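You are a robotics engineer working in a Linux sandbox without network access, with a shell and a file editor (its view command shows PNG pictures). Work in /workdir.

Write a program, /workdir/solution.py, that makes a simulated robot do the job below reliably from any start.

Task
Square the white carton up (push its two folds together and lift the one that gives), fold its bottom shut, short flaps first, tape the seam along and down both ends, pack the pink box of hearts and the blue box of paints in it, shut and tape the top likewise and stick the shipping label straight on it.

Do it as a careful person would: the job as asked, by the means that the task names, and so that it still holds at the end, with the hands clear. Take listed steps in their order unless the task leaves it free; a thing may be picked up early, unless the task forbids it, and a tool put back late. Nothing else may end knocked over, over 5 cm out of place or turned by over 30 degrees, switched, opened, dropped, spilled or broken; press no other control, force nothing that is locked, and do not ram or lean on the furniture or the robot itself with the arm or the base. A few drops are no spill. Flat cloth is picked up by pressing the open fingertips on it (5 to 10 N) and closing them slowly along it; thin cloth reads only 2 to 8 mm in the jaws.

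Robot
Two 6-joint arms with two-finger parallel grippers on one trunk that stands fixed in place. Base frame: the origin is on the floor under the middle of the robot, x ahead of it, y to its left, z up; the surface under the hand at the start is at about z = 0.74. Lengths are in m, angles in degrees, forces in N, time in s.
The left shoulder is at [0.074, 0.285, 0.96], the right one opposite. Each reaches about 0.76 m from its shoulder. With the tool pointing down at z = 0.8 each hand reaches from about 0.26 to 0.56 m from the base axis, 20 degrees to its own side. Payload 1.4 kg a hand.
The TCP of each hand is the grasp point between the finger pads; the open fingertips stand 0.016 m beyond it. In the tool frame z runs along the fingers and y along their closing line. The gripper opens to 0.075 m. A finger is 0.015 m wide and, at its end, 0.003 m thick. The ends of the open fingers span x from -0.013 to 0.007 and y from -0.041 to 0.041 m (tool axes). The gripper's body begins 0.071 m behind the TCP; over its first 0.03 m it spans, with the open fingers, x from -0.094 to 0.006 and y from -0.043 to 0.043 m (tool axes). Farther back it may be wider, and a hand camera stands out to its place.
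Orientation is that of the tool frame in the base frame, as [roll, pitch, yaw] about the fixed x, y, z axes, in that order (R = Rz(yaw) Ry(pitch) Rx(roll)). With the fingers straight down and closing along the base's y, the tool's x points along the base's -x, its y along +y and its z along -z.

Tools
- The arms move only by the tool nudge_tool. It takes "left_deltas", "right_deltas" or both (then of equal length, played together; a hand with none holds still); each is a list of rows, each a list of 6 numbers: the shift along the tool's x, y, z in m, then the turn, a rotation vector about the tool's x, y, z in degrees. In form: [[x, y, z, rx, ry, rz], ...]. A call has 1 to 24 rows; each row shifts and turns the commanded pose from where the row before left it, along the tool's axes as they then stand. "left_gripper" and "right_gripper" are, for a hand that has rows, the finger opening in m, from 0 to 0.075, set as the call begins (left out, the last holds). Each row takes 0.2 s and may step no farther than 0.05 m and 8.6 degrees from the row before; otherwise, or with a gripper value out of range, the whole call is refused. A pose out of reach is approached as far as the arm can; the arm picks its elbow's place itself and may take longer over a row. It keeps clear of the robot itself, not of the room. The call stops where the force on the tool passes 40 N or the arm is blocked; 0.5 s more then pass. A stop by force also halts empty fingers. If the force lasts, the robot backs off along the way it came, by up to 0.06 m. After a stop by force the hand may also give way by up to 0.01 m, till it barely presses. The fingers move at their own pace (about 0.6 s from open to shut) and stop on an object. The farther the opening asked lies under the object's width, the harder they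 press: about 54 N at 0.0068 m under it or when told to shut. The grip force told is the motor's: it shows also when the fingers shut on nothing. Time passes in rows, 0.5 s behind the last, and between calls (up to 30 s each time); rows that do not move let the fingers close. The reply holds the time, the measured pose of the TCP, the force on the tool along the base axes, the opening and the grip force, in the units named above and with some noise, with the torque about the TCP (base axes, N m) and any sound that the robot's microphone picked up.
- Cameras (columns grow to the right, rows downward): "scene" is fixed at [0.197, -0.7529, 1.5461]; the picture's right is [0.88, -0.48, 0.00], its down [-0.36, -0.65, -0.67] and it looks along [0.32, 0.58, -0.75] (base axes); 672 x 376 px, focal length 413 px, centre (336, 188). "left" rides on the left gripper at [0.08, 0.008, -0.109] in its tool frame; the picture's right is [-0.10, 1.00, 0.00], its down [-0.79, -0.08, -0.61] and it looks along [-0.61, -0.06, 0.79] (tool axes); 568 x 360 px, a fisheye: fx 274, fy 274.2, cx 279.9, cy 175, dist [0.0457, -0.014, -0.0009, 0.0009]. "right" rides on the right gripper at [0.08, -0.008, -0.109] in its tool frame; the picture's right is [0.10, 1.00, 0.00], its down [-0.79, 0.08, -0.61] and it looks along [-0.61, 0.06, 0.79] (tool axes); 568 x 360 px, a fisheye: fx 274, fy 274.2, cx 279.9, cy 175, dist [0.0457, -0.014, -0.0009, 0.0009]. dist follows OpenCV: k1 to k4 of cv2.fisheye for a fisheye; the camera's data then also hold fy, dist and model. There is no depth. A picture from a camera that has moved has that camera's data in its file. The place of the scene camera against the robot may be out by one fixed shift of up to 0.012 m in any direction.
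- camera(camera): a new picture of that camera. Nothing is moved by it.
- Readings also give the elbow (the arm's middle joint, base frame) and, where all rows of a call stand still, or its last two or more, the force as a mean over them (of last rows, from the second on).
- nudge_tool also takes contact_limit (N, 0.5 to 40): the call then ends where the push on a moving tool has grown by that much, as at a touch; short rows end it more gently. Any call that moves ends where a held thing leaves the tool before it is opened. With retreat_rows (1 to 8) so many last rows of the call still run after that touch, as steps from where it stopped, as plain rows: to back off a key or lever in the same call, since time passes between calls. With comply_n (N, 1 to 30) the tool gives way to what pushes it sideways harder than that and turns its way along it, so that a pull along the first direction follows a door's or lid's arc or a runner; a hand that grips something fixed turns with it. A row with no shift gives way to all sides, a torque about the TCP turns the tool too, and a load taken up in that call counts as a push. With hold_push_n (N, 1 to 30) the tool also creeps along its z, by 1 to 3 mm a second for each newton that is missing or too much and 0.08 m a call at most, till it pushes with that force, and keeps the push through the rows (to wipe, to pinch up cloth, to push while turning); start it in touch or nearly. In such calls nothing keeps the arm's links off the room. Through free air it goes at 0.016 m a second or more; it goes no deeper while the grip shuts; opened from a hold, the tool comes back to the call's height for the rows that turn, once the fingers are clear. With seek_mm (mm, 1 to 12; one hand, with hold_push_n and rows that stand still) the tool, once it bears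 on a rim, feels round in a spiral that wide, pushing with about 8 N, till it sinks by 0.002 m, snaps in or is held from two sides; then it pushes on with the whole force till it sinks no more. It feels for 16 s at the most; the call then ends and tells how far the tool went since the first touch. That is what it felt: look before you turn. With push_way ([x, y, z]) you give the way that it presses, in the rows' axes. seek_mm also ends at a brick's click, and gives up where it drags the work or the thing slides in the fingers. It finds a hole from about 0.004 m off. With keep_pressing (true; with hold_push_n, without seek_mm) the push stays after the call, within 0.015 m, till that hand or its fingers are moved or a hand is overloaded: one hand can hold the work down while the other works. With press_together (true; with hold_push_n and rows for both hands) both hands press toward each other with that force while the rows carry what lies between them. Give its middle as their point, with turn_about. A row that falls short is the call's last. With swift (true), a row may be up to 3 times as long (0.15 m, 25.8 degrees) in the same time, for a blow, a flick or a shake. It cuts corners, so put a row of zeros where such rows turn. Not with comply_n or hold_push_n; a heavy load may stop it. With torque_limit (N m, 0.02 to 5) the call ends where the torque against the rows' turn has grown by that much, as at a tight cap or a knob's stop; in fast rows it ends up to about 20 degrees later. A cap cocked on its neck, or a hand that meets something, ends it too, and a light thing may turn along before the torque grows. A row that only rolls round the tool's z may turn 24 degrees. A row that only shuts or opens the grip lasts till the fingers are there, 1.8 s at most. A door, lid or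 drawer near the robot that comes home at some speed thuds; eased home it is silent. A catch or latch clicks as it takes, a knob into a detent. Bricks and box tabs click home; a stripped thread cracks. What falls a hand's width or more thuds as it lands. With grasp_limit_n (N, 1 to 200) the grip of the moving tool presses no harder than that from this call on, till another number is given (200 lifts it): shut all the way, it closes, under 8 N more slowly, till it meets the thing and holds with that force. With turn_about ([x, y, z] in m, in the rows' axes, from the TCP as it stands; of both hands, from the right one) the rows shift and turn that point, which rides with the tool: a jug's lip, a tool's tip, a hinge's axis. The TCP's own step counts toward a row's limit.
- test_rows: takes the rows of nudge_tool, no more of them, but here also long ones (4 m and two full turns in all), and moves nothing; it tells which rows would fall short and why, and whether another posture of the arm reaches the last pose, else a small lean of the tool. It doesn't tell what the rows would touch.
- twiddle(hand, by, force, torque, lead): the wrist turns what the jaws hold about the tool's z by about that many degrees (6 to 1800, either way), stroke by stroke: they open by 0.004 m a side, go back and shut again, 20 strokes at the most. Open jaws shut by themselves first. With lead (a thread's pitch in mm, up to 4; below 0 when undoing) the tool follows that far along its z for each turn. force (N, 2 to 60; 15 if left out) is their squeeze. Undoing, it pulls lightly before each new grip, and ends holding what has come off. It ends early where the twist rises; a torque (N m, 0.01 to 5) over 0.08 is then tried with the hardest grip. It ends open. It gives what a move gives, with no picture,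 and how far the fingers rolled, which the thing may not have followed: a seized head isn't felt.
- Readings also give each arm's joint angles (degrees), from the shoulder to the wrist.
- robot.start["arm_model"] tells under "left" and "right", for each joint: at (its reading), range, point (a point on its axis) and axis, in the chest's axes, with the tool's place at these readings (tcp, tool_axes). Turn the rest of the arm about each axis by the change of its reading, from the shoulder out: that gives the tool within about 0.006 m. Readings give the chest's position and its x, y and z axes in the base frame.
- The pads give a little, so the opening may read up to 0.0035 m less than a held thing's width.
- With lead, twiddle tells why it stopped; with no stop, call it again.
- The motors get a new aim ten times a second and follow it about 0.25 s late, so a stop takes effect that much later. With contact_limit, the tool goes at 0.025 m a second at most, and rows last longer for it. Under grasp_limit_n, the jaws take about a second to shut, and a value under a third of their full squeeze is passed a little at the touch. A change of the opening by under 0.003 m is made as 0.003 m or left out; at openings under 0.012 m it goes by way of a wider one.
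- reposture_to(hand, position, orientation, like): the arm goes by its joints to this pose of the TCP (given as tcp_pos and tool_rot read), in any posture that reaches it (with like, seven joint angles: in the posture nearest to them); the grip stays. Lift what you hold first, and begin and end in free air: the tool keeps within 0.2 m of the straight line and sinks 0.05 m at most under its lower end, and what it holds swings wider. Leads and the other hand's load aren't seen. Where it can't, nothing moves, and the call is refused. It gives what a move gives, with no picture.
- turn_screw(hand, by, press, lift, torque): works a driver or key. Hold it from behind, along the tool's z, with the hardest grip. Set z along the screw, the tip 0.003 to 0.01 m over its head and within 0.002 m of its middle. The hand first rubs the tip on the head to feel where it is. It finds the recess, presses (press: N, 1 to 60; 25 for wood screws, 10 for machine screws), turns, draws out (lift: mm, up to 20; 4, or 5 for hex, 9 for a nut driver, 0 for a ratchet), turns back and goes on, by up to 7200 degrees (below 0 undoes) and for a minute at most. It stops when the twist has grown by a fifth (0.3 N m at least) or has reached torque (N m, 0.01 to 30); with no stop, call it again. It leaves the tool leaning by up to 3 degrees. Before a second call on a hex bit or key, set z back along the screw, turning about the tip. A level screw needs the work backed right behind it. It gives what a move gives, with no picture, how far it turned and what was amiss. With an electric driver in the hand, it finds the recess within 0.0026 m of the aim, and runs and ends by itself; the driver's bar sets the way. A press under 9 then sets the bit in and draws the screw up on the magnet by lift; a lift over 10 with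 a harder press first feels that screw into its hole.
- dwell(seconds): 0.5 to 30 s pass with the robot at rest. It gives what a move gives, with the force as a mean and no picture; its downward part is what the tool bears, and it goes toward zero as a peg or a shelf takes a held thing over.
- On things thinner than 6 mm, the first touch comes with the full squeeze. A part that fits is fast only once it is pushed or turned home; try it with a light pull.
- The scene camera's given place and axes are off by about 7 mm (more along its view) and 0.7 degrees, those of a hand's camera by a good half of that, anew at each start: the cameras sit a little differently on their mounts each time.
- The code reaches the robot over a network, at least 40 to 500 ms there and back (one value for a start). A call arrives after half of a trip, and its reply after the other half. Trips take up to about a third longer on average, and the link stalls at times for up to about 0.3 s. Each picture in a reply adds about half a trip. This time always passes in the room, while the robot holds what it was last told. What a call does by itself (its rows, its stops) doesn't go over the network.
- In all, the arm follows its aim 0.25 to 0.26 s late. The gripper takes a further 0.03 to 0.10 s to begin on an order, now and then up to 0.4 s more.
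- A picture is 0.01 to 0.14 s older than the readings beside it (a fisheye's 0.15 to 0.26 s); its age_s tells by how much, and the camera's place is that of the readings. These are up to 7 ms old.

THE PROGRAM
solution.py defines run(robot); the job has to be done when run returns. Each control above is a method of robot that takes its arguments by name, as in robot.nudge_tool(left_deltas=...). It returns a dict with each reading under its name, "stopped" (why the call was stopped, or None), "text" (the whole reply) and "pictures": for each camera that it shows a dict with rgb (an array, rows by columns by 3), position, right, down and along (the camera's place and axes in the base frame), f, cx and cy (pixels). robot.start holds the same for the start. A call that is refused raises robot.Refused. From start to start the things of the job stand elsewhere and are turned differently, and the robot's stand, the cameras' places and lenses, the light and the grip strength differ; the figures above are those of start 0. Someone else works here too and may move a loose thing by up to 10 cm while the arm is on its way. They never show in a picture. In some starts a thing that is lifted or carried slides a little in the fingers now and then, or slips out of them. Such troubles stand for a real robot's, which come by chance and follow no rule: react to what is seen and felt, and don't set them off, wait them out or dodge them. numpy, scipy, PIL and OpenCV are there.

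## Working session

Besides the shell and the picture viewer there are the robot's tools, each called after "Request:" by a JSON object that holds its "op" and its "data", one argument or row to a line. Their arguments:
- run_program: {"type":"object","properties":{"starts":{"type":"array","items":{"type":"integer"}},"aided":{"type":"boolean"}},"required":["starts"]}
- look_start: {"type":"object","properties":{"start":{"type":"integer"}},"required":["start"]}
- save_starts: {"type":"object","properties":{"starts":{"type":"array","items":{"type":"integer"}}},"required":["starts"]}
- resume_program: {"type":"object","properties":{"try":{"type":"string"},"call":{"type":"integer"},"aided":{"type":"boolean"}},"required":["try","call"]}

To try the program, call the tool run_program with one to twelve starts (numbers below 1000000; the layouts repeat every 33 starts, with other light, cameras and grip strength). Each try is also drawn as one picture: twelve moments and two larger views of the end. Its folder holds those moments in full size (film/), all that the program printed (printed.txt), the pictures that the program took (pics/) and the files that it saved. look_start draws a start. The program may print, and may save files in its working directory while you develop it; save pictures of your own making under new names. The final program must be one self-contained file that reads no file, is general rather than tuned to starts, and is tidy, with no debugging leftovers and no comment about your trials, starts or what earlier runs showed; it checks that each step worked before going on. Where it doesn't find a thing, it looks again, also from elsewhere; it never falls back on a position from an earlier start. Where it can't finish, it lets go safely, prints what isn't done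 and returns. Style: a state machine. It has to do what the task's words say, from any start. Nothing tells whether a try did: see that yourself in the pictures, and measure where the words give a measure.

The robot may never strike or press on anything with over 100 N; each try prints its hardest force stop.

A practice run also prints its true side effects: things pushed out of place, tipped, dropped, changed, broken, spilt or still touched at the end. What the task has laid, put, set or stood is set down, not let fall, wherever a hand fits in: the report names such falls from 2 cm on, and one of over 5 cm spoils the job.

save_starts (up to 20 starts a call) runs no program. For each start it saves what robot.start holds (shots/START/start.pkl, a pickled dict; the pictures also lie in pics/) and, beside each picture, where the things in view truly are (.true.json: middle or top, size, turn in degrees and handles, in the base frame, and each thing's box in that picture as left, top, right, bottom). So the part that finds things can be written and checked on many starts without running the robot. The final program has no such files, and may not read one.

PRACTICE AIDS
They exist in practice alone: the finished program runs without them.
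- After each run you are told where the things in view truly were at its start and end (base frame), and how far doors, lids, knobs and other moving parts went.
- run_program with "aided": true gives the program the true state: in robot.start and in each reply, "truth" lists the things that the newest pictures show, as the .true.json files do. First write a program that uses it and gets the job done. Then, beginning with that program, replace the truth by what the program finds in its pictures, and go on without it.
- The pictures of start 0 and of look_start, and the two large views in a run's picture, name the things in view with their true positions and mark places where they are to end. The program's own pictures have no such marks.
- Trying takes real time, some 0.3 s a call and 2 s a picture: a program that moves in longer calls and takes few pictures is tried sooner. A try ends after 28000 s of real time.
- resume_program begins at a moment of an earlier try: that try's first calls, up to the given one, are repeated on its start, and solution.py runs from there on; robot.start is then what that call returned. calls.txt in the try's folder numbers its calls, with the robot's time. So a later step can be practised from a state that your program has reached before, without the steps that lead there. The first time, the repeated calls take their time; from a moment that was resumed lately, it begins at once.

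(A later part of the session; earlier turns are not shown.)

```bash
cd /workdir && cat src/c_vision.py src/d_fitting.py
```

```text
# ---------------------------------------------------------------- pictures and calibration

def camera_axes(picture):
    return frame(vec(*picture['along']), vec(*picture['right']))


class View:
    """A picture, its camera, and the spheres of the arms that may hide things in it."""

    def __init__(self, camera, picture, arms):
        self.camera, self.rgb, self.arms = camera, np.ascontiguousarray(picture['rgb']), arms
        self.position, self.axes = vec(*picture['position']), camera_axes(picture)
        self.focal = vec(picture['f'], picture.get('fy', picture['f']))
        self.centre = vec(picture['cx'], picture['cy'])
        self.lens = np.r_[picture['dist'][::-1], 1] if picture.get('model') == 'fisheye' else None
        self.size = vec(*self.rgb.shape[1::-1])
        self.read = self.q = None
        self.free = self.free_pixels()

    def project(self, points):
        local = (points - self.position) @ self.axes
        if self.lens is None:
            return self.centre + self.focal * local[..., :2] / np.maximum(local[..., 2:], 1e-3)
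        radius = np.maximum(norm(local[..., :2]), 1e-9)
        angle = np.minimum(np.arctan2(radius, local[..., 2]), 1.5)
        return self.centre + self.focal * local[..., :2] * (angle * np.polyval(self.lens, angle ** 2) / radius)[..., None]

    def local_rays(self, pixels):
        flat = (pixels - self.centre) / self.focal
        if self.lens is None:
            return unit(np.concatenate([flat, np.ones_like(flat[..., :1])], -1))
        radius = angle = norm(flat)[..., None]
        for _ in range(6):
            angle = radius / np.polyval(self.lens, angle ** 2)
        return np.concatenate([unit(flat) * np.sin(angle), np.cos(angle)], -1)

    def on_plane(self, pixels, z):
        rays = self.local_rays(pixels) @ self.axes.T
        return self.position + rays * (z - self.position[2]) / np.minimum(rays[..., 2:], -1e-3)

    def free_pixels(self):
        """A mask of the pixels that show neither the arms nor the rim of the lens."""
        width, height = self.size.astype(int)
        pixels = np.stack(np.meshgrid(np.arange(1.5, width, 4), np.arange(1.5, height, 4)), -1)
        rays = self.local_rays(pixels)
        middles = (self.arms[:, :3] - self.position) @ self.axes
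        apart = norm(middles) > 0.045
        middles, radii = middles[apart], self.arms[apart, 3] + 0.002 + 0.006 * (norm(middles[apart]) > 0.25)
        along = rays @ middles.T
        hidden = ((along > 0) & (norm(middles) ** 2 - along ** 2 < radii ** 2)).any(-1)
        if self.lens is not None:
            hidden |= rays[..., 2] < cos(60)
        return cv2.resize((~hidden).astype(np.uint8), (width, height), interpolation=cv2.INTER_NEAREST)

    def sample(self, image, pixels):
        """Values of an image of this view at pixels of any shape; 0 outside of it."""
        flat = pixels.reshape(-1, 2).astype(np.float32)
        padded = np.pad(flat, ((0, -len(flat) % 256), (0, 0))).reshape(-1, 256, 2)
        values = cv2.remap(image, padded, None, cv2.INTER_LINEAR).reshape(-1, *image.shape[2:])
        return values[:len(flat)].reshape(*pixels.shape[:-1], *image.shape[2:])

    def shows(self, points):
        return self.sample(self.free, self.project(points)) > 0


def table_grid(z, step):
    return np.stack([*np.meshgrid(np.arange(0.1, 0.9, step), np.arange(-0.8, 0.6, step)), ], -1) @ [X, Y] + z * Z


def features(view):
    """Pixels and descriptors of marks, found in the picture as it is and as seen from straight above."""
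    sift = cv2.SIFT_create(900, contrastThreshold=0.012, enable_precise_upscale=True)
    grey = cv2.cvtColor(view.rgb, cv2.COLOR_RGB2GRAY)
    wood = cv2.blur(likeness(view, 'wood'), (9, 9))
    grid = table_grid(TABLE, 0.0015)[::-1]
    pixels, distance = view.project(grid), norm(grid - view.position)
    sharp = distance ** 2 < 0.004 * view.focal[0] * (view.position[2] - TABLE)
    found = []
    for image, mask, lookup in ((grey, view.free, None),
                                (view.sample(grey, pixels), view.sample(view.free, pixels) * sharp, pixels)):
        keys, descriptors = sift.detectAndCompute(image, cv2.erode(mask.astype(np.uint8), np.ones((7, 7))))
        if len(keys) < 2:
            found.append(None)
            continue
        spots = np.float32([key.pt for key in keys])
        if lookup is not None:
            spots = cv2.remap(np.float32(lookup), spots[None], None, cv2.INTER_LINEAR)[0]
        found.append((view.local_rays(spots), np.sqrt(descriptors / descriptors.sum(1, keepdims=True)),
                      view.sample(wood, spots) > 0.7))
    return found


def matched_rays(views):
    """For each mark seen in two views: their numbers, the two rays in the cameras' axes, and whether it is wood."""
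    marks, matches = [features(view) for view in views], []
    for i, j in combinations(range(len(views)), 2):
        for first, second in zip(marks[i], marks[j]):
            if not first or not second or norm(views[i].position - views[j].position) < 0.04:
                continue
            unlike = 1 - first[1] @ second[1].T
            best, (least, runner_up) = unlike.argmin(1), np.partition(unlike, 1, axis=1)[:, :2].T
            good = (unlike.argmin(0)[best] == np.arange(len(best))) & (least < 0.55 * runner_up) & (least < 0.1)
            matches.append(np.c_[np.tile([i, j], (len(best), 1)), first[0], second[0][best],
                                 first[2] & second[2][best]][good])
    matches = np.vstack(matches)
    return matches[:, :2].astype(int), matches[:, 2:8].reshape(-1, 2, 3), matches[:, 8] > 0


def ray_misses(origins, rays):
    """The angle by which two rays miss each other, and how it changes as either camera shifts and turns."""
    (a, b), base = rays, origins[1] - origins[0]
    across_a, across_b, normal = np.cross(base, a), np.cross(base, b), np.cross(a, b)
    scale = np.hypot(norm(across_a), norm(across_b))[:, None]
    miss = (normal * base).sum(1, keepdims=True) / scale
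    by_shift = normal / scale - miss * (np.cross(a, across_a) + np.cross(b, across_b)) / scale ** 2
    return miss[:, 0], np.array([np.c_[-by_shift, np.cross(across_b, a) / scale],
                                 np.c_[by_shift, np.cross(b, across_a) / scale]])


def table_misses(origins, rays):
    """Likewise the angle by which two rays meet above or below the table."""
    steep = np.minimum(rays[..., 2:], -0.05)
    depths = (TABLE - origins[..., 2:]) / steep
    hits, along = origins + depths * rays, unit((rays[0] / steep[0] - rays[1] / steep[1]) * LEVEL)
    by_shift = along - Z * (rays * along).sum(-1, keepdims=True) / steep
    slopes = np.concatenate([by_shift, depths * np.cross(rays, by_shift)], -1)
    scale = np.hypot(*norm(slopes[..., 3:]))
    return ((hits[0] - hits[1]) * along).sum(1) / scale, slopes * vec(1, -1)[:, None, None] / scale[:, None]


# What is unknown of an arm: six joint offsets, the shift and turn of its camera, and those of its base.
ARM_DOUBT = vec(1.2, 0.6, 0.6, 3, 3, 3, 0.004, 0.004, 0.004, 0.4, 0.4, 0.4, 0.008, 0.003, 0.003, 0.25, 0.8, 0.05)
SCENE_DOUBT, VIEW_DOUBT = np.repeat([0.01, 0.7], 3), np.repeat([0.0004, 0.08], 3)


def apply_calibration(rig, views, given_scene, state):
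    """Poses the arms and views as a state says; gives the change of each view's pose by each of its numbers."""
    rig.scene_pose = given_scene[0] + state[36:39], turn(state[39:42]) @ given_scene[1]
    for arm, part in zip(rig.arms.values(), state[:36].reshape(2, 18)):
        arm.offset = part[:6].copy()
        arm.mount = arm.given_mount[0] + part[6:9], turn(part[9:12]) @ arm.given_mount[1]
        arm.base = part[12:15] + shoulder(arm.side) - turn(part[15:]) @ shoulder(arm.side), turn(part[15:])
    chain, plain = np.zeros((len(views), 6, len(state))), np.diag(np.repeat([1, np.radians(1)], 3))
    for k, view in enumerate(views):
        rig.place(view)
        if view.camera == 'scene':
            chain[k, :, 36:42] = plain
        else:
            side, first = SIDES[view.camera], 18 * (view.camera == 'right')
            by_base = plain.copy()
            by_base[:3, 3:] = np.radians(np.cross(np.eye(3), view.position - shoulder(side))).T
            chain[k, :, first:first + 18] = np.c_[np.radians(jacobian(side, view.q, view.position)),
                                                  np.kron(np.eye(2), forward(side, view.q)[1]) @ plain, by_base]
        own = slice(42 + 6 * k, 48 + 6 * k)
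        chain[k, :, own] = plain
        view.position, view.axes = view.position + state[own][:3], turn(state[own][3:]) @ view.axes
    return chain.reshape(-1, len(state))


def calibrate(rig, views):
    """Finds the arms' errors and the cameras' true poses by making all rays to the same marks meet.

    Marks in the wood are held to the table's plane. Gives the marks as points in space.
    """
    pairs, local, wood = matched_rays(views)
    scene = next(view for view in views if view.camera == 'scene')
    given_scene, rows = (scene.position, scene.axes), np.arange(len(pairs))
    doubt = np.r_[ARM_DOUBT, ARM_DOUBT, SCENE_DOUBT, np.tile(VIEW_DOUBT, len(views))]
    state = np.zeros(len(doubt))
    for tolerance in [*np.geomspace(0.05, 0.0015, 16), *[0.0015] * 4]:
        chain = apply_calibration(rig, views, given_scene, state)
        origins = np.array([view.position for view in views])[pairs.T]
        rays = np.einsum('nkij,nkj->kni', np.array([view.axes for view in views])[pairs], local)
        apart, off_table = ray_misses(origins, rays), table_misses(origins, rays)
        curvature, gradient = np.diag(doubt ** -2), state / doubt ** 2
        for (miss, by_pose), share in ((apart, 1), (off_table, wood / (1 + (apart[0] / tolerance) ** 2))):
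            weight = 0.5 * share / tolerance / (1 + (miss / tolerance) ** 2)
            slopes = np.zeros((len(pairs), len(views), 6))
            slopes[rows, pairs.T] = by_pose * weight[:, None]
            slopes = slopes.reshape(len(pairs), -1)
            curvature += chain.T @ (slopes.T @ slopes) @ chain
            gradient += chain.T @ (slopes.T @ (miss * weight))
        state -= np.linalg.solve(curvature, gradient)
    good = np.abs(apart[0]) < 0.002
    support = np.bincount(pairs[good].ravel(), minlength=len(views))
    for camera in ('left', 'right', 'scene'):
        if np.median([n for n, view in zip(support, views) if view.camera == camera]) < 40:
            raise Setback(f'the {camera} camera could not be calibrated')
    for arm in rig.arms.values():
        arm.locate()
        arm.aim = arm.here()
    normal = np.cross(*rays)
    depth = (np.cross(origins[1] - origins[0], rays[1]) * normal).sum(1) / np.maximum(norm(normal) ** 2, 1e-9)
    return (origins[0] + depth[:, None] * rays[0])[good & (norm(normal) > 0.2) & (depth > 0.05)]


# ---------------------------------------------------------------- fitting shapes to pictures

# For each colour, a mix of red, green and blue that is higher on the thing than round it.
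CONTRAST = {'white': (-0.6, 0, 1.2), 'red': (0.6, -1.2, 0.6), 'blue': (-0.6, 0, 0.6), 'dark': (-0.5, -0.3, 0)}


def likeness(view, colour):
    """How much each pixel looks like a colour, from 0 to 1."""
    red, green, blue = np.moveaxis(cv2.GaussianBlur(view.rgb.astype(np.float32), (0, 0), 0.7) + 6, -1, 0)
    warm, cool = np.log(red / green), np.log(blue / green)

    def over(value, limit, width):
        return np.clip((value - limit) / width + 0.5, 0, 1)

    grey = over(0.15, np.maximum(np.abs(warm), np.abs(cool)), 0.08) * over(0.2, warm - cool, 0.1)
    rosy = over(warm + cool, 0.22, 0.15) * over(warm, 0.1, 0.1) * over(red, 60, 20)
    sky = over(cool - warm, 0.5, 0.2) * over(blue, 60, 20)
    return {'white': grey * over(green, 95, 30), 'red': rosy, 'blue': sky,
            'dark': over(100, np.maximum(red, green), 30) * over(0.3, np.abs(warm - cool), 0.2),
            'wood': over(warm - cool, 0.24, 0.1) * over(-0.1, cool, 0.08) * over(warm, 0.03, 0.06),
            'tape': over(warm - cool, 0.6, 0.2) * over(-0.2, cool, 0.1)}[colour]


def fused(views, image, points):
    """The mean of an image of each view at points, over the views that show them, and the weight of that mean."""
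    total, weight = np.zeros((2, *points.shape[:-1]), np.float32)
    for view in views:
        pixels = view.project(points)
        shown = view.sample(view.free, pixels) * np.float32(unit(view.position - points)[..., 2] ** 2)
        total += shown * view.sample(image(view), pixels)
        weight += shown
    return total / np.maximum(weight, 1e-3), weight


def search(views, layers, reach, allowed, bearings=range(0, 180, 5)):
    """The place (x, y, bearing) on the table where all layers of a pattern show best.

    A layer is a colour, a height, and a function that tells where (along, across) the colour is to be (above 0)
    and not to be (below 0).
    """
    step = 0.003
    grid, rim = table_grid(0, step), int(reach / step)
    rows, columns = np.nonzero(allowed(grid))
    grid = grid[max(rows.min() - rim, 0):rows.max() + rim, max(columns.min() - rim, 0):columns.max() + rim]
    barred = ~allowed(grid)
    seen = [fused(views, lambda view: likeness(view, colour), grid + z * Z) for colour, z, _ in layers]
    offsets = step * np.arange(-rim, rim + 1)
    patch, best = np.stack(np.meshgrid(offsets, offsets), -1), (-np.inf, None)
    for bearing in bearings:
        along, across = np.moveaxis(patch @ turn(Z, bearing)[:2, :2], -1, 0)
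        score = 1
        for (share, weight), (_, _, pattern) in zip(seen, layers):
            sign = np.sign(np.float32(pattern(along, across)))
            kernel = sign / np.float32(np.where(sign > 0, (sign > 0).sum(), max((sign < 0).sum(), 1)))
            image = 0.3 + (share - 0.3) * np.minimum(weight * 5, 1)
            score = score * np.maximum(cv2.filter2D(image, -1, kernel), 0)
        score[barred] = -1
        if score.max() > best[0]:
            best = score.max(), vec(*grid.reshape(-1, 3)[score.argmax(), :2], bearing)
    return best[1]


def within(along, across, length, width):
    return (np.abs(along) < length / 2) & (np.abs(across) < width / 2)


def rectangle(length, width, rim=0.016):
    return lambda along, across: (2.0 * within(along, across, length, width)
                                  - within(along, across, length + 2 * rim, width + 2 * rim))


def box_faces(low, high):
    corners = np.array(list(product(*zip(low, high))), float)
    return corners[[[0, 1, 3, 2], [4, 5, 7, 6], [0, 1, 5, 4], [2, 3, 7, 6], [0, 2, 6, 4], [1, 3, 7, 5]]]


def disc_faces(middle, radius):
    rim = middle + radius * np.array([heading(angle) for angle in range(0, 390, 15)])
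    return np.array([[middle, *rim[k:k + 3]] for k in range(0, 24, 2)])


def posed(faces, place):
    return faces @ turn(Z, place[2]).T + at_height(place, 0)


def meets(faces, origin, rays):
    """How far along each ray the first of some four-cornered faces is met."""
    sides = np.roll(faces, -1, 1) - faces
    normals = unit(np.cross(faces[:, 2] - faces[:, 0], faces[:, 3] - faces[:, 1]))
    inward = np.cross(normals[:, None], sides)
    with np.errstate(divide='ignore', invalid='ignore'):
        depth = ((faces[:, 0] - origin) * normals).sum(1) / (rays @ normals.T)
        depths_inside = ((origin - faces) * inward).sum(-1) + depth[..., None] * np.einsum('nc,fkc->nfk', rays, inward)
    return np.where((depths_inside >= -1e-9).all(-1) & (depth > 0), depth, np.inf).min(1)


def edge_points(faces, counts):
    edge = np.repeat(np.arange(len(counts)), counts)
    share = (np.arange(len(edge)) - np.repeat(np.cumsum(counts) - counts, counts) + 0.5) / counts[edge]
    starts, ends = faces.reshape(-1, 3)[edge], np.roll(faces, -1, 1).reshape(-1, 3)[edge]
    return starts + (ends - starts) * share[:, None], unit(ends - starts)


def outline_evidence(shape, state, spread, views, colour, reach):
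    """Across each point of a shape's outline: how strong an edge shows, and how the state moves the point."""
    faces = shape(state)
    counts = np.ceil(norm(np.roll(faces, -1, 1) - faces).ravel() / 0.008).astype(int)
    points, tangents = edge_points(faces, counts)
    moved = np.array([(edge_points(shape(state + 0.01 * change), counts)[0] - points) * 100
                      for change in np.diag(spread)])
    offsets = np.linspace(-reach, reach, 49)
    strengths, slopes = [], []
    for view in views:
        rays = points - view.position
        inward = unit(np.cross(rays, tangents))
        ahead, behind = (np.isfinite(meets(faces, view.position, unit(rays + side * inward)))
                         for side in (0.0015, -0.0015))
        inward[behind] *= -1
        use = (ahead != behind) & view.shows(points) & view.shows(points - 0.004 * inward)
        if not use.any():
            continue
        span = np.maximum(reach / 20, 1.2 * norm(rays[use]) / view.focal[0])[:, None]
        image = cv2.GaussianBlur(view.rgb @ np.float32(CONTRAST[colour]), (0, 0), 0.7)
        inner, outer = (view.project(points[use, None] + inward[use, None] * (offsets + side * span)[..., None])
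                        for side in (1, -1))
        rise = np.maximum(view.sample(image, inner) - view.sample(image, outer) - 3, 0)
        rise *= view.sample(view.free, inner) * view.sample(view.free, outer)
        strengths.append(rise / (rise + 20))
        slopes.append((moved[:, use] * inward[use]).sum(-1).T)
    if not strengths:
        return np.zeros((0, len(offsets)), np.float32), np.zeros((0, len(state)))
    return np.float32(np.vstack(strengths)), np.vstack(slopes)


@dataclass
class Fit:
    """A shape's state, the share of its outline that shows there, and the doubt that is left in each number."""
    state: np.ndarray
    support: float
    doubt: np.ndarray


def fit(shape, guess, spread, views, colour):
    """Moves a shape, a function from a state to faces, until its outline lies on the pictures' edges."""
    random = np.random.default_rng(0)
    state, spread = vec(*guess), vec(*spread)
    for reach in (0.036, 0.018, 0.008, 0.005):
        strength, slopes = outline_evidence(shape, state, spread, views, colour, reach)
        if len(strength) < 12:
            return Fit(state, 0.0, spread)
        smooth = cv2.GaussianBlur(strength, (0, 1), 2.0 if reach > 0.01 else 3.0)
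        rows, steps = np.arange(len(smooth)), slopes * 24 / reach
        covariance = np.linalg.inv(steps.T @ steps / len(steps) / 8 ** 2 + np.eye(len(state)))
        change = np.zeros(len(state))
        for _ in range(9):
            tries = random.multivariate_normal(change, covariance, 300, method='eigh')
            tries[0] = change
            places = np.clip(24 + tries @ steps.T, 0, 47.99)
            cells, part = places.astype(int), places % 1
            score = (smooth[rows, cells] * (1 - part) + smooth[rows, cells + 1] * part).sum(1)
            score -= 0.5 * norm(tries + (state - guess) / spread) ** 2
            elite = tries[np.argsort(-score)[:25]]
            change, covariance = elite[:5].mean(0), 0.25 * covariance + 0.75 * np.atleast_2d(np.cov(elite.T))
        state = state + change * spread
    found = cv2.dilate(strength, np.ones((1, 15)))[rows, np.clip(24 + steps @ change, 0, 48).astype(int)] > 0.35
    information = slopes[found].T @ slopes[found] / 0.004 ** 2 + np.eye(len(state))
    return Fit(state, found.mean(), spread * np.sqrt(np.diag(np.linalg.inv(information))))
```

```bash
cd /workdir && cat src/e_things.py src/f_carton.py src/g_scene.py
```

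```text
# ---------------------------------------------------------------- the things

LENGTH, WIDTH, HEIGHT, CARD = 0.2, 0.14, 0.1, 0.0035
LONG_FLAP, SHORT_FLAP = 0.07, 0.066
SHEET = vec(LENGTH + WIDTH + 2 * CARD, HEIGHT + 2 * LONG_FLAP, 0.011)
BOXES = {'pink box': (vec(0.115, 0.055, 0.04), 'red'), 'blue box': (vec(0.12, 0.048, 0.035), 'blue')}
LABEL = vec(0.1, 0.06, 0)
FEEDER = vec(0.12, 0.118, 0.075)
FEEDER_BEHIND_LABEL = 0.033

# The gun's frame has its origin where the handle is gripped, x toward the roller and z up as it lies.
GUN_HEIGHT = TABLE + 0.029
GUN_ROLLER, GUN_ROLL = vec(0.192, -0.029, 0), vec(0.088, 0.0275, 0)
GUN_FACES = np.vstack([box_faces((-0.1, -0.0105, -0.015), (0.027, 0.0105, 0.015)),
                       disc_faces(GUN_ROLL + 0.025 * Z, 0.037)])


def block_at(place, size, shift=ZERO):
    """The block of a thing that stands on the table, reaching down into it."""
    return Block(at_height(place, TABLE + size[2] - 0.2) + turn(Z, place[2]) @ shift, at_height(size, 0.4), place[2])


def anywhere(points):
    return (np.abs(points[..., 1] + 0.1) < 0.65) & (points[..., 0] < 0.78)


def near(place, distance):
    return lambda points: norm(points[..., :2] - place[:2]) < distance


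def sheet_shape(place):
    return posed(box_faces((*-SHEET[:2] / 2, TABLE + 0.001), (*SHEET[:2] / 2, TABLE + 0.009)), place)


def find_sheet(views, allowed):
    """The flat carton's middle, and the bearing from its short upper panel to its long one."""
    guess = search(views, [('white', TABLE + 0.008, rectangle(*SHEET[:2], 0.03))], 0.25, allowed)
    found = fit(sheet_shape, guess, (0.01, 0.01, 4), views, 'white')
    slit = np.array([(u, w * side, TABLE + 0.008) for u in np.linspace(-0.036, -0.024, 9)
                     for w in np.linspace(0.06, 0.11, 10) for side in (1, -1)])
    darkness = []
    for bearing in (0, 180):
        points = posed(slit, found.state + bearing * Z)
        shades = [view.sample(view.rgb, view.project(points))[view.shows(points), 1] for view in views]
        darkness.append(np.mean([1 - np.percentile(s, 15) / np.percentile(s, 85) for s in shades if len(s) > 40] or 0))
    found.state[2] = wrap(found.state[2] + 180 * np.argmax(darkness))
    return found


def box_shape(name, base=TABLE):
    size = BOXES[name][0]
    return lambda place: posed(box_faces((*-size[:2] / 2, base), (*size[:2] / 2, base + size[2])), place)


def find_box(name, views, allowed):
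    size, colour = BOXES[name]

    def border(along, across):
        return rectangle(*size[:2] + 0.004, 0.03)(along, across) - 2 * within(along, across, *size[:2] - 0.012)

    layers = [(colour, TABLE + size[2] - 0.002, border), ('white', TABLE + size[2], rectangle(*size[:2] - 0.014, 0.008))]
    return fit(box_shape(name), search(views, layers, 0.1, allowed), (0.008, 0.008, 8), views, colour)


def gun_shape(place):
    return posed(GUN_FACES + GUN_HEIGHT * Z, place)


def find_gun(views, allowed):
    def core(along, across):
        radius = np.hypot(along - GUN_ROLL[0], across - GUN_ROLL[1])
        return 2.0 * (radius < 0.036) - (radius < 0.054)

    layers = [('red', GUN_HEIGHT + 0.026, core),
              ('red', GUN_HEIGHT + 0.012, lambda along, across: rectangle(0.12, 0.026)(along + 0.038, across))]
    return fit(gun_shape, search(views, layers, 0.15, allowed, range(0, 360, 5)), (0.008, 0.008, 5), views, 'red')


def label_shape(z):
    return lambda place: posed(box_faces((*-LABEL[:2] / 2, z), (*LABEL[:2] / 2, z))[-1:], place)


def find_label(views, allowed):
    """The label on its feeder: its middle, and the bearing from its free end into the feeder."""
    z = TABLE + FEEDER[2]

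    def surround(along, across):
        return within(along - FEEDER_BEHIND_LABEL, across, *FEEDER[1::-1]) - 2.0 * within(along, across, *LABEL[:2])

    layers = [('white', z, rectangle(*LABEL[:2])), ('dark', z, surround)]
    return fit(label_shape(z), search(views, layers, 0.12, allowed, range(-75, 76, 5)), (0.008, 0.008, 6), views, 'white')


def find_table(views):
    """Where the wooden table begins ahead of the robot, and where it ends on the left."""
    grid = table_grid(TABLE, 0.004)
    warmth, weight = fused(views, lambda view: view.rgb @ np.float32([1, 0, -0.6]), grid)
    xs, ys = grid[0, :, 0], grid[:, 0, 1]
    ahead = np.median(warmth[np.abs(ys + 0.1) < 0.45], 0)
    front = xs[2 + np.argmax((ahead[4:] - ahead[:-4]) * (xs[2:-2] < 0.42) * (xs[2:-2] > 0.14))]
    redness = fused(views, lambda view: view.rgb @ np.float32([1, -1, 0]), grid)[0]
    across = np.median(redness[:, np.abs(xs - front - 0.17) < 0.15], 1)
    return front, ys[3 + np.argmax((across[:-6] - across[6:]) * (ys[3:-3] > 0.25))]


def find_leaflet(marks, things):
    """A block round the marks that stand above the table and belong to none of the things."""
    above = (marks[:, 2] > TABLE + 0.02) & (marks[:, 2] < TABLE + 0.2) & (np.abs(marks[:, 0] - 0.72) < 0.2)
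    marks = marks[above & (np.abs(marks[:, 1] + 0.2) < 0.45) & np.all([b.distance(marks) > 0.03 for b in things], 0)]
    for reach in (0.3, 0.28):
        marks = marks[norm((marks - np.median(marks, 0)) * vec(2.5, 1, 0)) < reach]
    bearing = -np.degrees(np.linalg.lstsq(np.c_[marks[:, 1:], np.ones(len(marks))], marks[:, 0], rcond=None)[0][0])
    low, high = np.percentile(marks @ turn(Z, bearing), [2, 98], axis=0) + np.outer([-1, 1], vec(0.025, 0.05, 0))
    return Block(at_height(turn(Z, bearing) @ (low + high) / 2, TABLE), at_height(high - low, 0.54), bearing)


FINDERS = {'sheet': find_sheet, 'gun': find_gun, 'label': find_label, **{name: partial(find_box, name) for name in BOXES}}

# The size of the block that each thing fills, and the shift of its middle from the thing's place.
ROOM = {'sheet': (SHEET, ZERO), 'gun': (vec(0.31, 0.125, 0.058), vec(0.055, 0.016, 0)),
        'label': (FEEDER + 0.02 * X, (FEEDER_BEHIND_LABEL - 0.01) * X), **{name: (BOXES[name][0], ZERO) for name in BOXES}}


# ---------------------------------------------------------------- the opened carton

HALF_LENGTH, HALF_WIDTH = LENGTH / 2 + CARD, WIDTH / 2 + CARD
RIM_HEIGHT = {'lying': TABLE + 2 * HALF_WIDTH, 'bottom up': TABLE + LONG_FLAP + HEIGHT + 0.002,
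              'upright': TABLE + HEIGHT + 0.003}


def quad(middle, half_side, rise):
    return [middle - half_side, middle + half_side, middle + half_side + rise, middle - half_side + rise]


@dataclass
class Carton:
    """The carton as a tube: lying on its front wall, standing on its top flaps, or upright.

    Its state is x, y, the bearing of u (along the seam, to the robot's right), the angle from u to the end walls,
    and how far the upper flaps are folded in: right, left (the short ones), back and front (the long ones).
    """
    stance: str
    state: np.ndarray

    @property
    def u(self):
        return heading(self.state[2])

    @property
    def v(self):
        return heading(self.state[2] + 90)

    @property
    def rim(self):
        return at_height(self.state, RIM_HEIGHT[self.stance])

    @property
    def flaps(self):
        return self.state[4:]

    def at(self, along, across=0.0, up=0.0):
        return self.rim + along * self.u + across * self.v + up * Z

    def shape(self, state):
        long, short = HALF_LENGTH * X, HALF_WIDTH * heading(state[3])
        walls = [(long, short, SHORT_FLAP, CARD), (-long, -short, SHORT_FLAP, CARD),
                 (short, -long, LONG_FLAP, 0), (-short, long, LONG_FLAP, 0)]
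        faces, depth = [], HEIGHT + 0.003
        for (middle, half, flap, drop), fold in zip(walls, state[4:]):
            inward, hinge = unit(np.cross(Z, half)), half - 0.006 * unit(half) * (0.6 + drop / CARD)
            faces += [quad(middle - drop * Z, half, (drop - depth) * Z),
                      quad(middle - drop * Z, hinge, flap * (cos(fold) * Z + sin(fold) * inward))]
            if self.stance != 'upright':
                faces.append(quad(middle - depth * Z, hinge, (drop - flap + 0.001) * Z))
        if self.stance == 'upright':
            faces.append(quad(-short - depth * Z, long, 2 * short))
        if self.stance == 'lying':
            return posed((faces + short + depth / 2 * Z) @ turn(X, -90) + TABLE * Z, state)
        return posed(faces + RIM_HEIGHT[self.stance] * Z, state)

    def block(self):
        corners = self.shape(self.state).reshape(-1, 3) @ turn(Z, self.state[2])
        low, high = corners.min(0), corners.max(0)
        return Block(turn(Z, self.state[2]) @ (low + high) / 2, high - low, self.state[2])


# ---------------------------------------------------------------- what is where

# Poses (x, y, z, bearing, tilt, roll) of the left and right hand from which the table is first looked over.
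SURVEY = [((0.36, 0.23, 0.90, -80, 5, -90), (0.31, -0.19, 0.90, -60, 30, -65)),
          ((0.44, -0.05, 0.95, -5, 35, 45), (0.36, -0.46, 0.90, -35, 10, -45)),
          ((0.42, 0.24, 0.91, 35, 40, 90), (0.45, -0.10, 1.00, 70, 35, 35)),
          ((0.50, 0.25, 0.98, -20, 20, 40), (0.47, -0.43, 0.93, 35, 30, 100)),
          ((0.34, 0.37, 0.88, -55, 5, -65), (0.48, -0.20, 0.94, -10, 15, 45)),
          ((0.49, 0.19, 0.94, -50, 40, -60), (0.47, -0.44, 0.94, -65, 30, 25)),
          ((0.28, 0.11, 0.92, -60, 30, -70), (0.48, -0.16, 0.90, 20, 35, 95)),
          ((0.44, 0.20, 0.99, 35, 30, -30), (0.45, -0.51, 0.92, -60, 20, 20)),
          ((0.47, 0.23, 0.91, 35, 5, -35), (0.44, -0.59, 0.95, -30, 25, 55))]
WELL_SEEN = 0.6


def pose_aim(pose):
    return Aim(vec(*pose[:3]), tool(*pose[3:]))


def rest(name):
    """Where a hand waits, out of the way of the other."""
    return pose_aim((0.36, 0.34 * SIDES[name], 0.95, 0, 15, 0))


class Scene:
    """Where the things were last seen, and the ways to look for them."""

    def __init__(self, rig):
        self.rig = rig
        self.places = {}
        self.carton = None
        self.front = self.left_end = None

    def note(self, name, place):
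        self.places[name] = place
        self.rig.obstacles[name] = block_at(place, *ROOM[name])

    def note_carton(self, carton):
        self.carton = carton
        self.rig.obstacles['carton'] = carton.block()

    def forget(self, name):
        self.rig.obstacles.pop(name, None)

    def room(self, points, ignore=()):
        """How far points are from the robot's body and from the things on the table."""
        blocks = [block for name, block in self.rig.obstacles.items() if name not in ('table', *ignore)]
        return np.min([block.distance(points) for block in blocks + ROBOT_BODY], 0)

    def survey(self):
        rig, views = self.rig, []
        rig.obstacles['unknown'] = Block(vec(0.6, 0, TABLE), vec(0.9, 2, 0.18))
        for poses in SURVEY:
            rig.travel(*map(pose_aim, poses))
            views += [rig.look('left'), rig.look('right')]
        views.append(rig.look('scene'))
        marks = calibrate(rig, views)
        self.front, self.left_end = find_table(views)
        for name in FINDERS:
            self.find(name, rig.arms.values(), views=views)
        self.forget('unknown')
        rig.obstacles['leaflet'] = find_leaflet(marks, [rig.obstacles[name] for name in FINDERS])

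    def pictures(self, point):
        return [self.rig.look(camera) for camera in ['scene'] + [name for name, arm in self.rig.arms.items()
                                                                 if arm.faces(point)]]

    def look_again(self, arm, point, views):
        self.rig.travel(**{arm.name: self.rig.vantage(arm, point, views)})
        return views + [self.rig.look(arm.name)]

    def find(self, name, free=(), views=None):
        """Finds a loose thing, first near where it was. Free hands go to look from elsewhere if need be."""
        last, free = self.places.get(name), list(free)
        views = views or self.pictures(at_height(last, TABLE))

        def allowed(points, reach):
            inside = anywhere(points) if last is None else near(last, reach)(points)
            return inside & ~near(self.places['gun'], 0.14)(points) if name in BOXES else inside

        for attempt in range(5):
            found = FINDERS[name](views, partial(allowed, reach=0.13 + 0.1 * attempt))
            if found.support > WELL_SEEN and found.doubt[:2].max() < 0.0015:
                self.note(name, found.state)
                return found.state
            if not free:
                break
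            centre = found.state if last is None or attempt % 2 else last
            views = self.look_again(free[attempt % len(free)], at_height(centre, TABLE), views)
        raise Setback(f'the {name} was not found')

    def measure(self, expected, spread, free=(), others=(), doubt=0.0012):
        """Fits the carton to new pictures, starting from how it is expected and from other guesses."""
        free, middle = list(free), expected.rim - 0.04 * Z
        views = self.pictures(middle)
        for attempt in range(4):
            fits = [fit(expected.shape, guess, spread, views, 'white') for guess in (expected.state, *others)]
            found = max(fits, key=lambda each: each.support)
            if found.support > WELL_SEEN and found.doubt[:2].max() < doubt:
                self.note_carton(replace(expected, state=found.state))
                return self.carton
            if not free:
                break
            views = self.look_again(free[attempt % len(free)], middle, views)
        raise Setback('the carton is not as expected')
```

```bash
cd /workdir && cat src/h_boxes.py src/i_opening.py src/z_job.py
```

```text
# ---------------------------------------------------------------- moving the boxes

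BOX_GRIP = 15
HOVER = 0.04


def outline(size):
    """Points round a footprint."""
    faces = box_faces((*-size[:2] / 2, 0), (*size[:2] / 2, TABLE - 0.1))[-1:]
    return np.vstack([faces[0], edge_points(faces, np.full(4, 7))[0]])


def box_grasp(name, place, flip, tilt, lean=0, offset=0.0):
    """The jaws across a box, tilted along it and leant across it, off its middle toward the hand's camera."""
    top = at_height(place, TABLE + BOXES[name][0][2] - 0.004) - offset * heading(place[2] + flip)
    return Aim(top, turn(Z, place[2] + flip) @ turn(X, lean) @ tool(0, tilt), ZERO)


class Boxes:
    """Takes the boxes out of the way, and later into the carton, with the left hand."""

    def __init__(self, scene):
        self.scene, self.rig, self.arm = scene, scene.rig, scene.rig.left

    def grasp_cost(self, name, grasp):
        margin = self.arm.margin(grasp, grasp.by(0.06 * Z))
        if margin < 3:
            return np.inf
        spheres = self.arm.spheres(self.arm.angles(grasp), OPEN)
        room = (self.scene.room(spheres[:, :3], (name, 'sheet')) - spheres[:, 3]).min()
        return max(12 - margin, 0) / 10 + 200 * max(0.008 - room, 0)

    def best_grasp(self, name, place, flip, tilt, offset=0.0):
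        grasps = [(abs(lean) / 10, box_grasp(name, place, flip, tilt, lean, offset)) for lean in (0, -8, 8, -18, 18)]
        return min(((cost + self.grasp_cost(name, grasp), grasp) for cost, grasp in grasps), key=lambda pair: pair[0])

    def intrusion(self, name, place, keep_out):
        """How far a box at this place reaches into a block, beyond the table, or too near other things."""
        points = posed(outline(BOXES[name][0]), place)
        return max(-keep_out.distance(points).min(), self.scene.front + 0.015 - points[:, 0].min(),
                   points[:, 1].max() - self.scene.left_end + 0.005, 0.025 - self.scene.room(points, [name]).min())

    def plan_shift(self, name, keep_out):
        """Grasps that take a box from its place to a handy one outside a block."""
        place = self.scene.places[name]

        def spot_cost(spot):
            reach = norm((spot - shoulder(1))[:2])
            return (60 * max(self.intrusion(name, spot, keep_out), 0) + 12 * max(reach - 0.42, 0.2 - reach, 0)
                    + spot[0] + spot[1] + abs(spot[2] + 60) / 300)

        spots = [vec(*spot) for spot in product(np.arange(self.scene.front + 0.04, 0.6, 0.02),
                                                np.arange(0.18, 0.44, 0.016), range(-90, 1, 18))]
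        plans, spots = [], sorted(spots, key=spot_cost)[:30:3]
        for flip, tilt in product((0, 180), range(-20, 51, 10)):
            cost, grasp = self.best_grasp(name, place, flip, tilt)
            for spot, spot_flip in product(spots, (0, 180)) if np.isfinite(cost) else ():
                release_cost, release = self.best_grasp(name, spot, spot_flip, tilt)
                plans.append((cost + release_cost + abs(tilt) / 40 + 2 * spot_cost(spot), grasp, release, spot))
        if not plans or not np.isfinite(min(plan[0] for plan in plans)):
            raise Setback(f'the {name} is out of reach')
        return min(plans, key=lambda plan: plan[0])[1:]

    def pick(self, name, planner):
        """Takes a box by the grasp that a planner gives first, once the box is seen to lie under the hand."""
        rig, (size, _) = self.rig, BOXES[name]
        for _ in range(4):
            place, plan = self.scene.places[name], planner()
            rig.travel(left=plan[0].by(HOVER * Z), jaws={'left': OPEN})
            shift = self.scene.find(name, [self.arm]) - place
            if norm(shift[:2]) < 0.012 and abs(wrap(shift[2], 180)) < 6 and self.arm.aim.p[2] < TABLE + 0.1:
                break
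        else:
            raise Setback(f'the {name} does not keep still')
        grasp = plan[0].by(shift * LEVEL)
        rig.move(left=grasp.by(0.025 * Z))
        rig.move(left=grasp, times=2)
        rig.grip(BOX_GRIP, left=0)
        if abs(self.arm.gap - size[1]) > 0.007:
            raise Setback(f'the {name} is not in the jaws')
        middle = at_height(self.scene.places[name], TABLE + size[2] / 2)
        ends = [(middle + along * heading(place[2]) - self.arm.p) @ self.arm.R for along in (-0.042, 0.042)]
        self.arm.load = Load(0.7, np.mean(ends, 0), beads(*ends, 0.024, 5))
        self.scene.forget(name)
        rig.move(left=grasp.by(0.055 * Z), free=True)
        return plan

    def shift(self, name, keep_out):
        _, release, spot = self.pick(name, lambda: self.plan_shift(name, keep_out))
        self.rig.travel(left=release.by(0.055 * Z))
        self.rig.move(left=release.by(0.012 * Z))
        self.rig.move(left=release.by(-0.002 * Z), gain=0)
        self.arm.load = None
        self.rig.grip(left=OPEN)
        self.rig.move(left=release.by(0.06 * Z), free=True)
        self.scene.note(name, spot)
        self.scene.find(name, [self.arm])


# ---------------------------------------------------------------- opening and moving the carton

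SHEET_PRESS = 7
FOLD_TOUCH = vec(-0.016, 0, 0.009)  # where the slanted edge of the fingers meets a fold
SPAN = WIDTH + CARD / 2


def in_step(*poses):
    """Ways for both hands, from poses of both."""
    return {name: [pose[name] for pose in poses] for name in SIDES}


def clamp(middle, u, dip, splay, roll, out=0.0, force=0.0):
    """Both shut hands point at the end walls, splayed toward a direction that dips below the horizontal."""
    aims, toward = {}, cos(dip) * np.cross(Z, u) - sin(dip) * Z
    for name, side in SIDES.items():
        inward = side * u
        R = frame(cos(splay) * inward + sin(splay) * toward, toward) @ turn(Z, -side * roll)
        aims[name] = Aim(middle - (HALF_LENGTH + out) * inward, R, force=force * (inward + 0.05 * Z))
    return aims


class Handling:
    """Slides, opens, stands up and turns over the carton."""

    def __init__(self, scene):
        self.scene, self.rig = scene, scene.rig
        self.left, self.right = self.rig.left, self.rig.right

    def depth_of_work(self, size, y):
        """How far ahead a footprint lies best: well on the table and clear of the feeder."""
        def cost(x):
            room = self.scene.room(posed(outline(size), vec(x, y, 0)), ('sheet', 'carton', 'gun', *BOXES)).min()
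            return abs(x - max(0.43, self.scene.front + 0.11)) + 5 * max(0.012 - room, 0)

        return min(np.arange(0.34, 0.48, 0.005), key=cost)

    def sheet_goal(self):
        return vec(self.depth_of_work(vec(SHEET[1], 0.46), -0.02), -0.075, -90)

    def presses(self, arm, points):
        """Fingertips on the sheet at these points, as upright as the arm's reach allows, or None."""
        for lean in (5, 11, 17, 22):
            aims = [Aim(point, arm.leaning(point, lean)) for point in points]
            if arm.margin(*aims, aims[0].by(0.03 * Z)) > 8 and min(p[0] for p in points) > self.scene.front + 0.02:
                return aims
        return None

    def stroke(self, start, end):
        """Ways for the hands that take the sheet from one place to another; one hand cannot turn it."""
        places = np.linspace(start, end, 4)

        def way(arm, offset):
            return self.presses(arm, [at_height(place, TABLE + 0.009) + turn(Z, place[2] - start[2]) @ offset
                                      for place in places])

        across = 0.09 * heading(90 - (end[2] - start[2]) / 2)
        ways = {name: way(arm, arm.side * across) for name, arm in self.rig.arms.items()}
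        if all(ways.values()):
            return ways
        for lead, (name, arm) in product((0, 0.04, 0.08), self.rig.arms.items()) if end[2] == start[2] else ():
            aims = way(arm, lead * unit((end - start) * LEVEL))
            if aims:
                return {name: aims}
        return None

    def next_stroke(self, goal):
        start = self.scene.places['sheet']
        points = outline(SHEET)

        def cost(end):
            way = np.array([posed(points, place) for place in np.linspace(start, end, 7)])
            room = self.scene.room(way, ['sheet']).min(1)
            return (abs(wrap(end[2] - goal[2])) / 100 + norm((end - goal)[:2])
                    + 30 * np.maximum(min(0.012, room[0]) - room, 0).max())

        turning = np.clip(wrap(goal[2] - start[2]), -45, 45)
        ends = [vec(goal[0] + dx, goal[1] + dy, start[2] + share * turning) for dx, dy, share in
                product(np.arange(-0.06, 0.07, 0.03), np.arange(-0.12, 0.07, 0.03), (1, 0.5, 0))]
        for end in sorted(ends, key=cost):
            ways = self.stroke(start, end)
            if ways:
                return ways, end
        raise Setback('the flat carton is out of reach')

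    def slide_sheet(self, goal):
        rig, start = self.rig, self.scene.places['sheet']
        ways, end = self.next_stroke(goal)
        rig.travel(**{name: ways[name][0].by(0.03 * Z) if name in ways else rest(name) for name in SIDES},
                   jaws=dict.fromkeys(SIDES, 0))
        if not self.still_at('sheet', start, 0.02):
            return
        pressed = {name: [aim.pushing(-SHEET_PRESS * Z) for aim in way] for name, way in ways.items()}
        rig.move(**{name: way[0].by(0.012 * Z) for name, way in ways.items()})
        rig.move(**{name: way[0] for name, way in pressed.items()}, gain=0)
        rig.move(**pressed, gain=0, step=0.015, still=4)
        rig.move(**{name: [way[-1], way[-1].by(0.06 * Z)] for name, way in ways.items()}, free=True)
        self.scene.note('sheet', end)
        self.scene.find('sheet', rig.arms.values())

    def still_at(self, name, place, tolerance):
        """Whether a thing lies where it was, seen without taking a hand away."""
        aims = [arm.aim for arm in self.rig.arms.values()]
        shift = self.scene.find(name, self.rig.arms.values()) - place
        stayed = all(arm.aim is aim for arm, aim in zip(self.rig.arms.values(), aims))
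        return stayed and norm(shift[:2]) < tolerance and abs(wrap(shift[2])) < 300 * tolerance

    def stop(self, carton, out=0.0, up=0.0, push=0.0):
        """The left fingertips on the table beside the left fold."""
        p = at_height(carton.at(-HALF_LENGTH - 0.008 - out), TABLE + up)
        return Aim(p, tool(carton.state[2], 38, -90), force=push * carton.u - 8 * Z * (up == 0))

    def lift_fold(self):
        """Pushes the two folds together and lifts the right one."""
        rig = self.rig

        def fold(angle, push=0.0, out=0.0):
            outward = cos(angle) * flat.u + sin(angle) * Z
            crease = at_height(flat.at(HALF_LENGTH - CARD / 2), TABLE + 0.006)
            return Aim(crease + (SPAN + out) * outward, tool(flat.state[2] + 180, 20), FOLD_TOUCH, -push * outward,
                       outward if push else None)

        for _ in range(3):
            place = self.scene.places['sheet']
            flat = Carton('lying', np.r_[place - (SPAN / 2) * heading(place[2]), 2, np.zeros(4)])
            rig.travel(self.stop(flat, 0.008, 0.04), fold(0, out=0.016).by(0.04 * Z), jaws={'left': 0, 'right': 0.06})
            if self.still_at('sheet', place, 0.006):
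                break
        else:
            raise Setback('the flat carton does not keep still')
        rig.move(self.stop(flat, 0.004, 0.012), fold(0, out=0.016).by(0.012 * Z))
        rig.move(self.stop(flat), fold(0, out=0.01), gain=0.4)
        for push in (5, 18):
            rig.move(self.stop(flat, push=push - 2), fold(0, push), gain=0.4)
        for angle, push in ((4, 18), (9, 18), (16, 17), (26, 14), (40, 9), (55, 5), (70, 3)):
            rig.move(self.stop(flat, push=(push - 2) * cos(angle)), fold(angle, push), gain=0.4, step=0.01)
        rig.move(right=[fold(55, out=0.005), fold(38, out=0.01), fold(30, out=0.06)], free=True)
        self.scene.forget('sheet')
        flat.state[3] = 40
        return flat


# ---------------------------------------------------------------- the job

class Job:
    """The state machine. Each state is a method that does a step, checks it and names the next state."""

    def __init__(self, robot):
        self.rig = Rig(robot)
        self.left, self.right = self.rig.left, self.rig.right
        self.scene = Scene(self.rig)
        self.boxes, self.handling = Boxes(self.scene), Handling(self.scene)

    def survey(self):
        self.scene.survey()
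        return 'clear_work_place'

    def work_place(self):
        return Block(vec(self.handling.sheet_goal()[0], -0.05, TABLE), vec(0.3, 0.63, 1))

    def clear_work_place(self):
        keep_out = self.work_place()
        in_the_way = [name for name in BOXES
                      if keep_out.distance(posed(outline(BOXES[name][0]), self.scene.places[name])).min() < -0.012]
        if not in_the_way:
            return 'place_sheet'
        self.rig.travel(right=rest('right'))
        self.boxes.shift(max(in_the_way, key=lambda name: self.scene.places[name][1]), keep_out)
        return 'clear_work_place'

    def place_sheet(self):
        goal = self.handling.sheet_goal()
        off = self.scene.places['sheet'] - goal
        if -0.03 < off[0] < 0.01 and abs(off[1]) < 0.025 and abs(wrap(off[2])) < 6:
            return 'open_sheet'
        self.handling.slide_sheet(goal)
        return 'place_sheet'

    def open_sheet(self):
        expected = self.handling.lift_fold()
        self.scene.measure(expected, (0.008, 0.008, 3, 10, 0.1, 0.1, 0.1, 0.1), [self.right])
        return 'square_up'

    def enter(self, state):
        return getattr(self, state)()

    def work(self, state='survey'):
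        while state:
            state = self.enter(state)


def run(robot):
    Job(robot).work()
```

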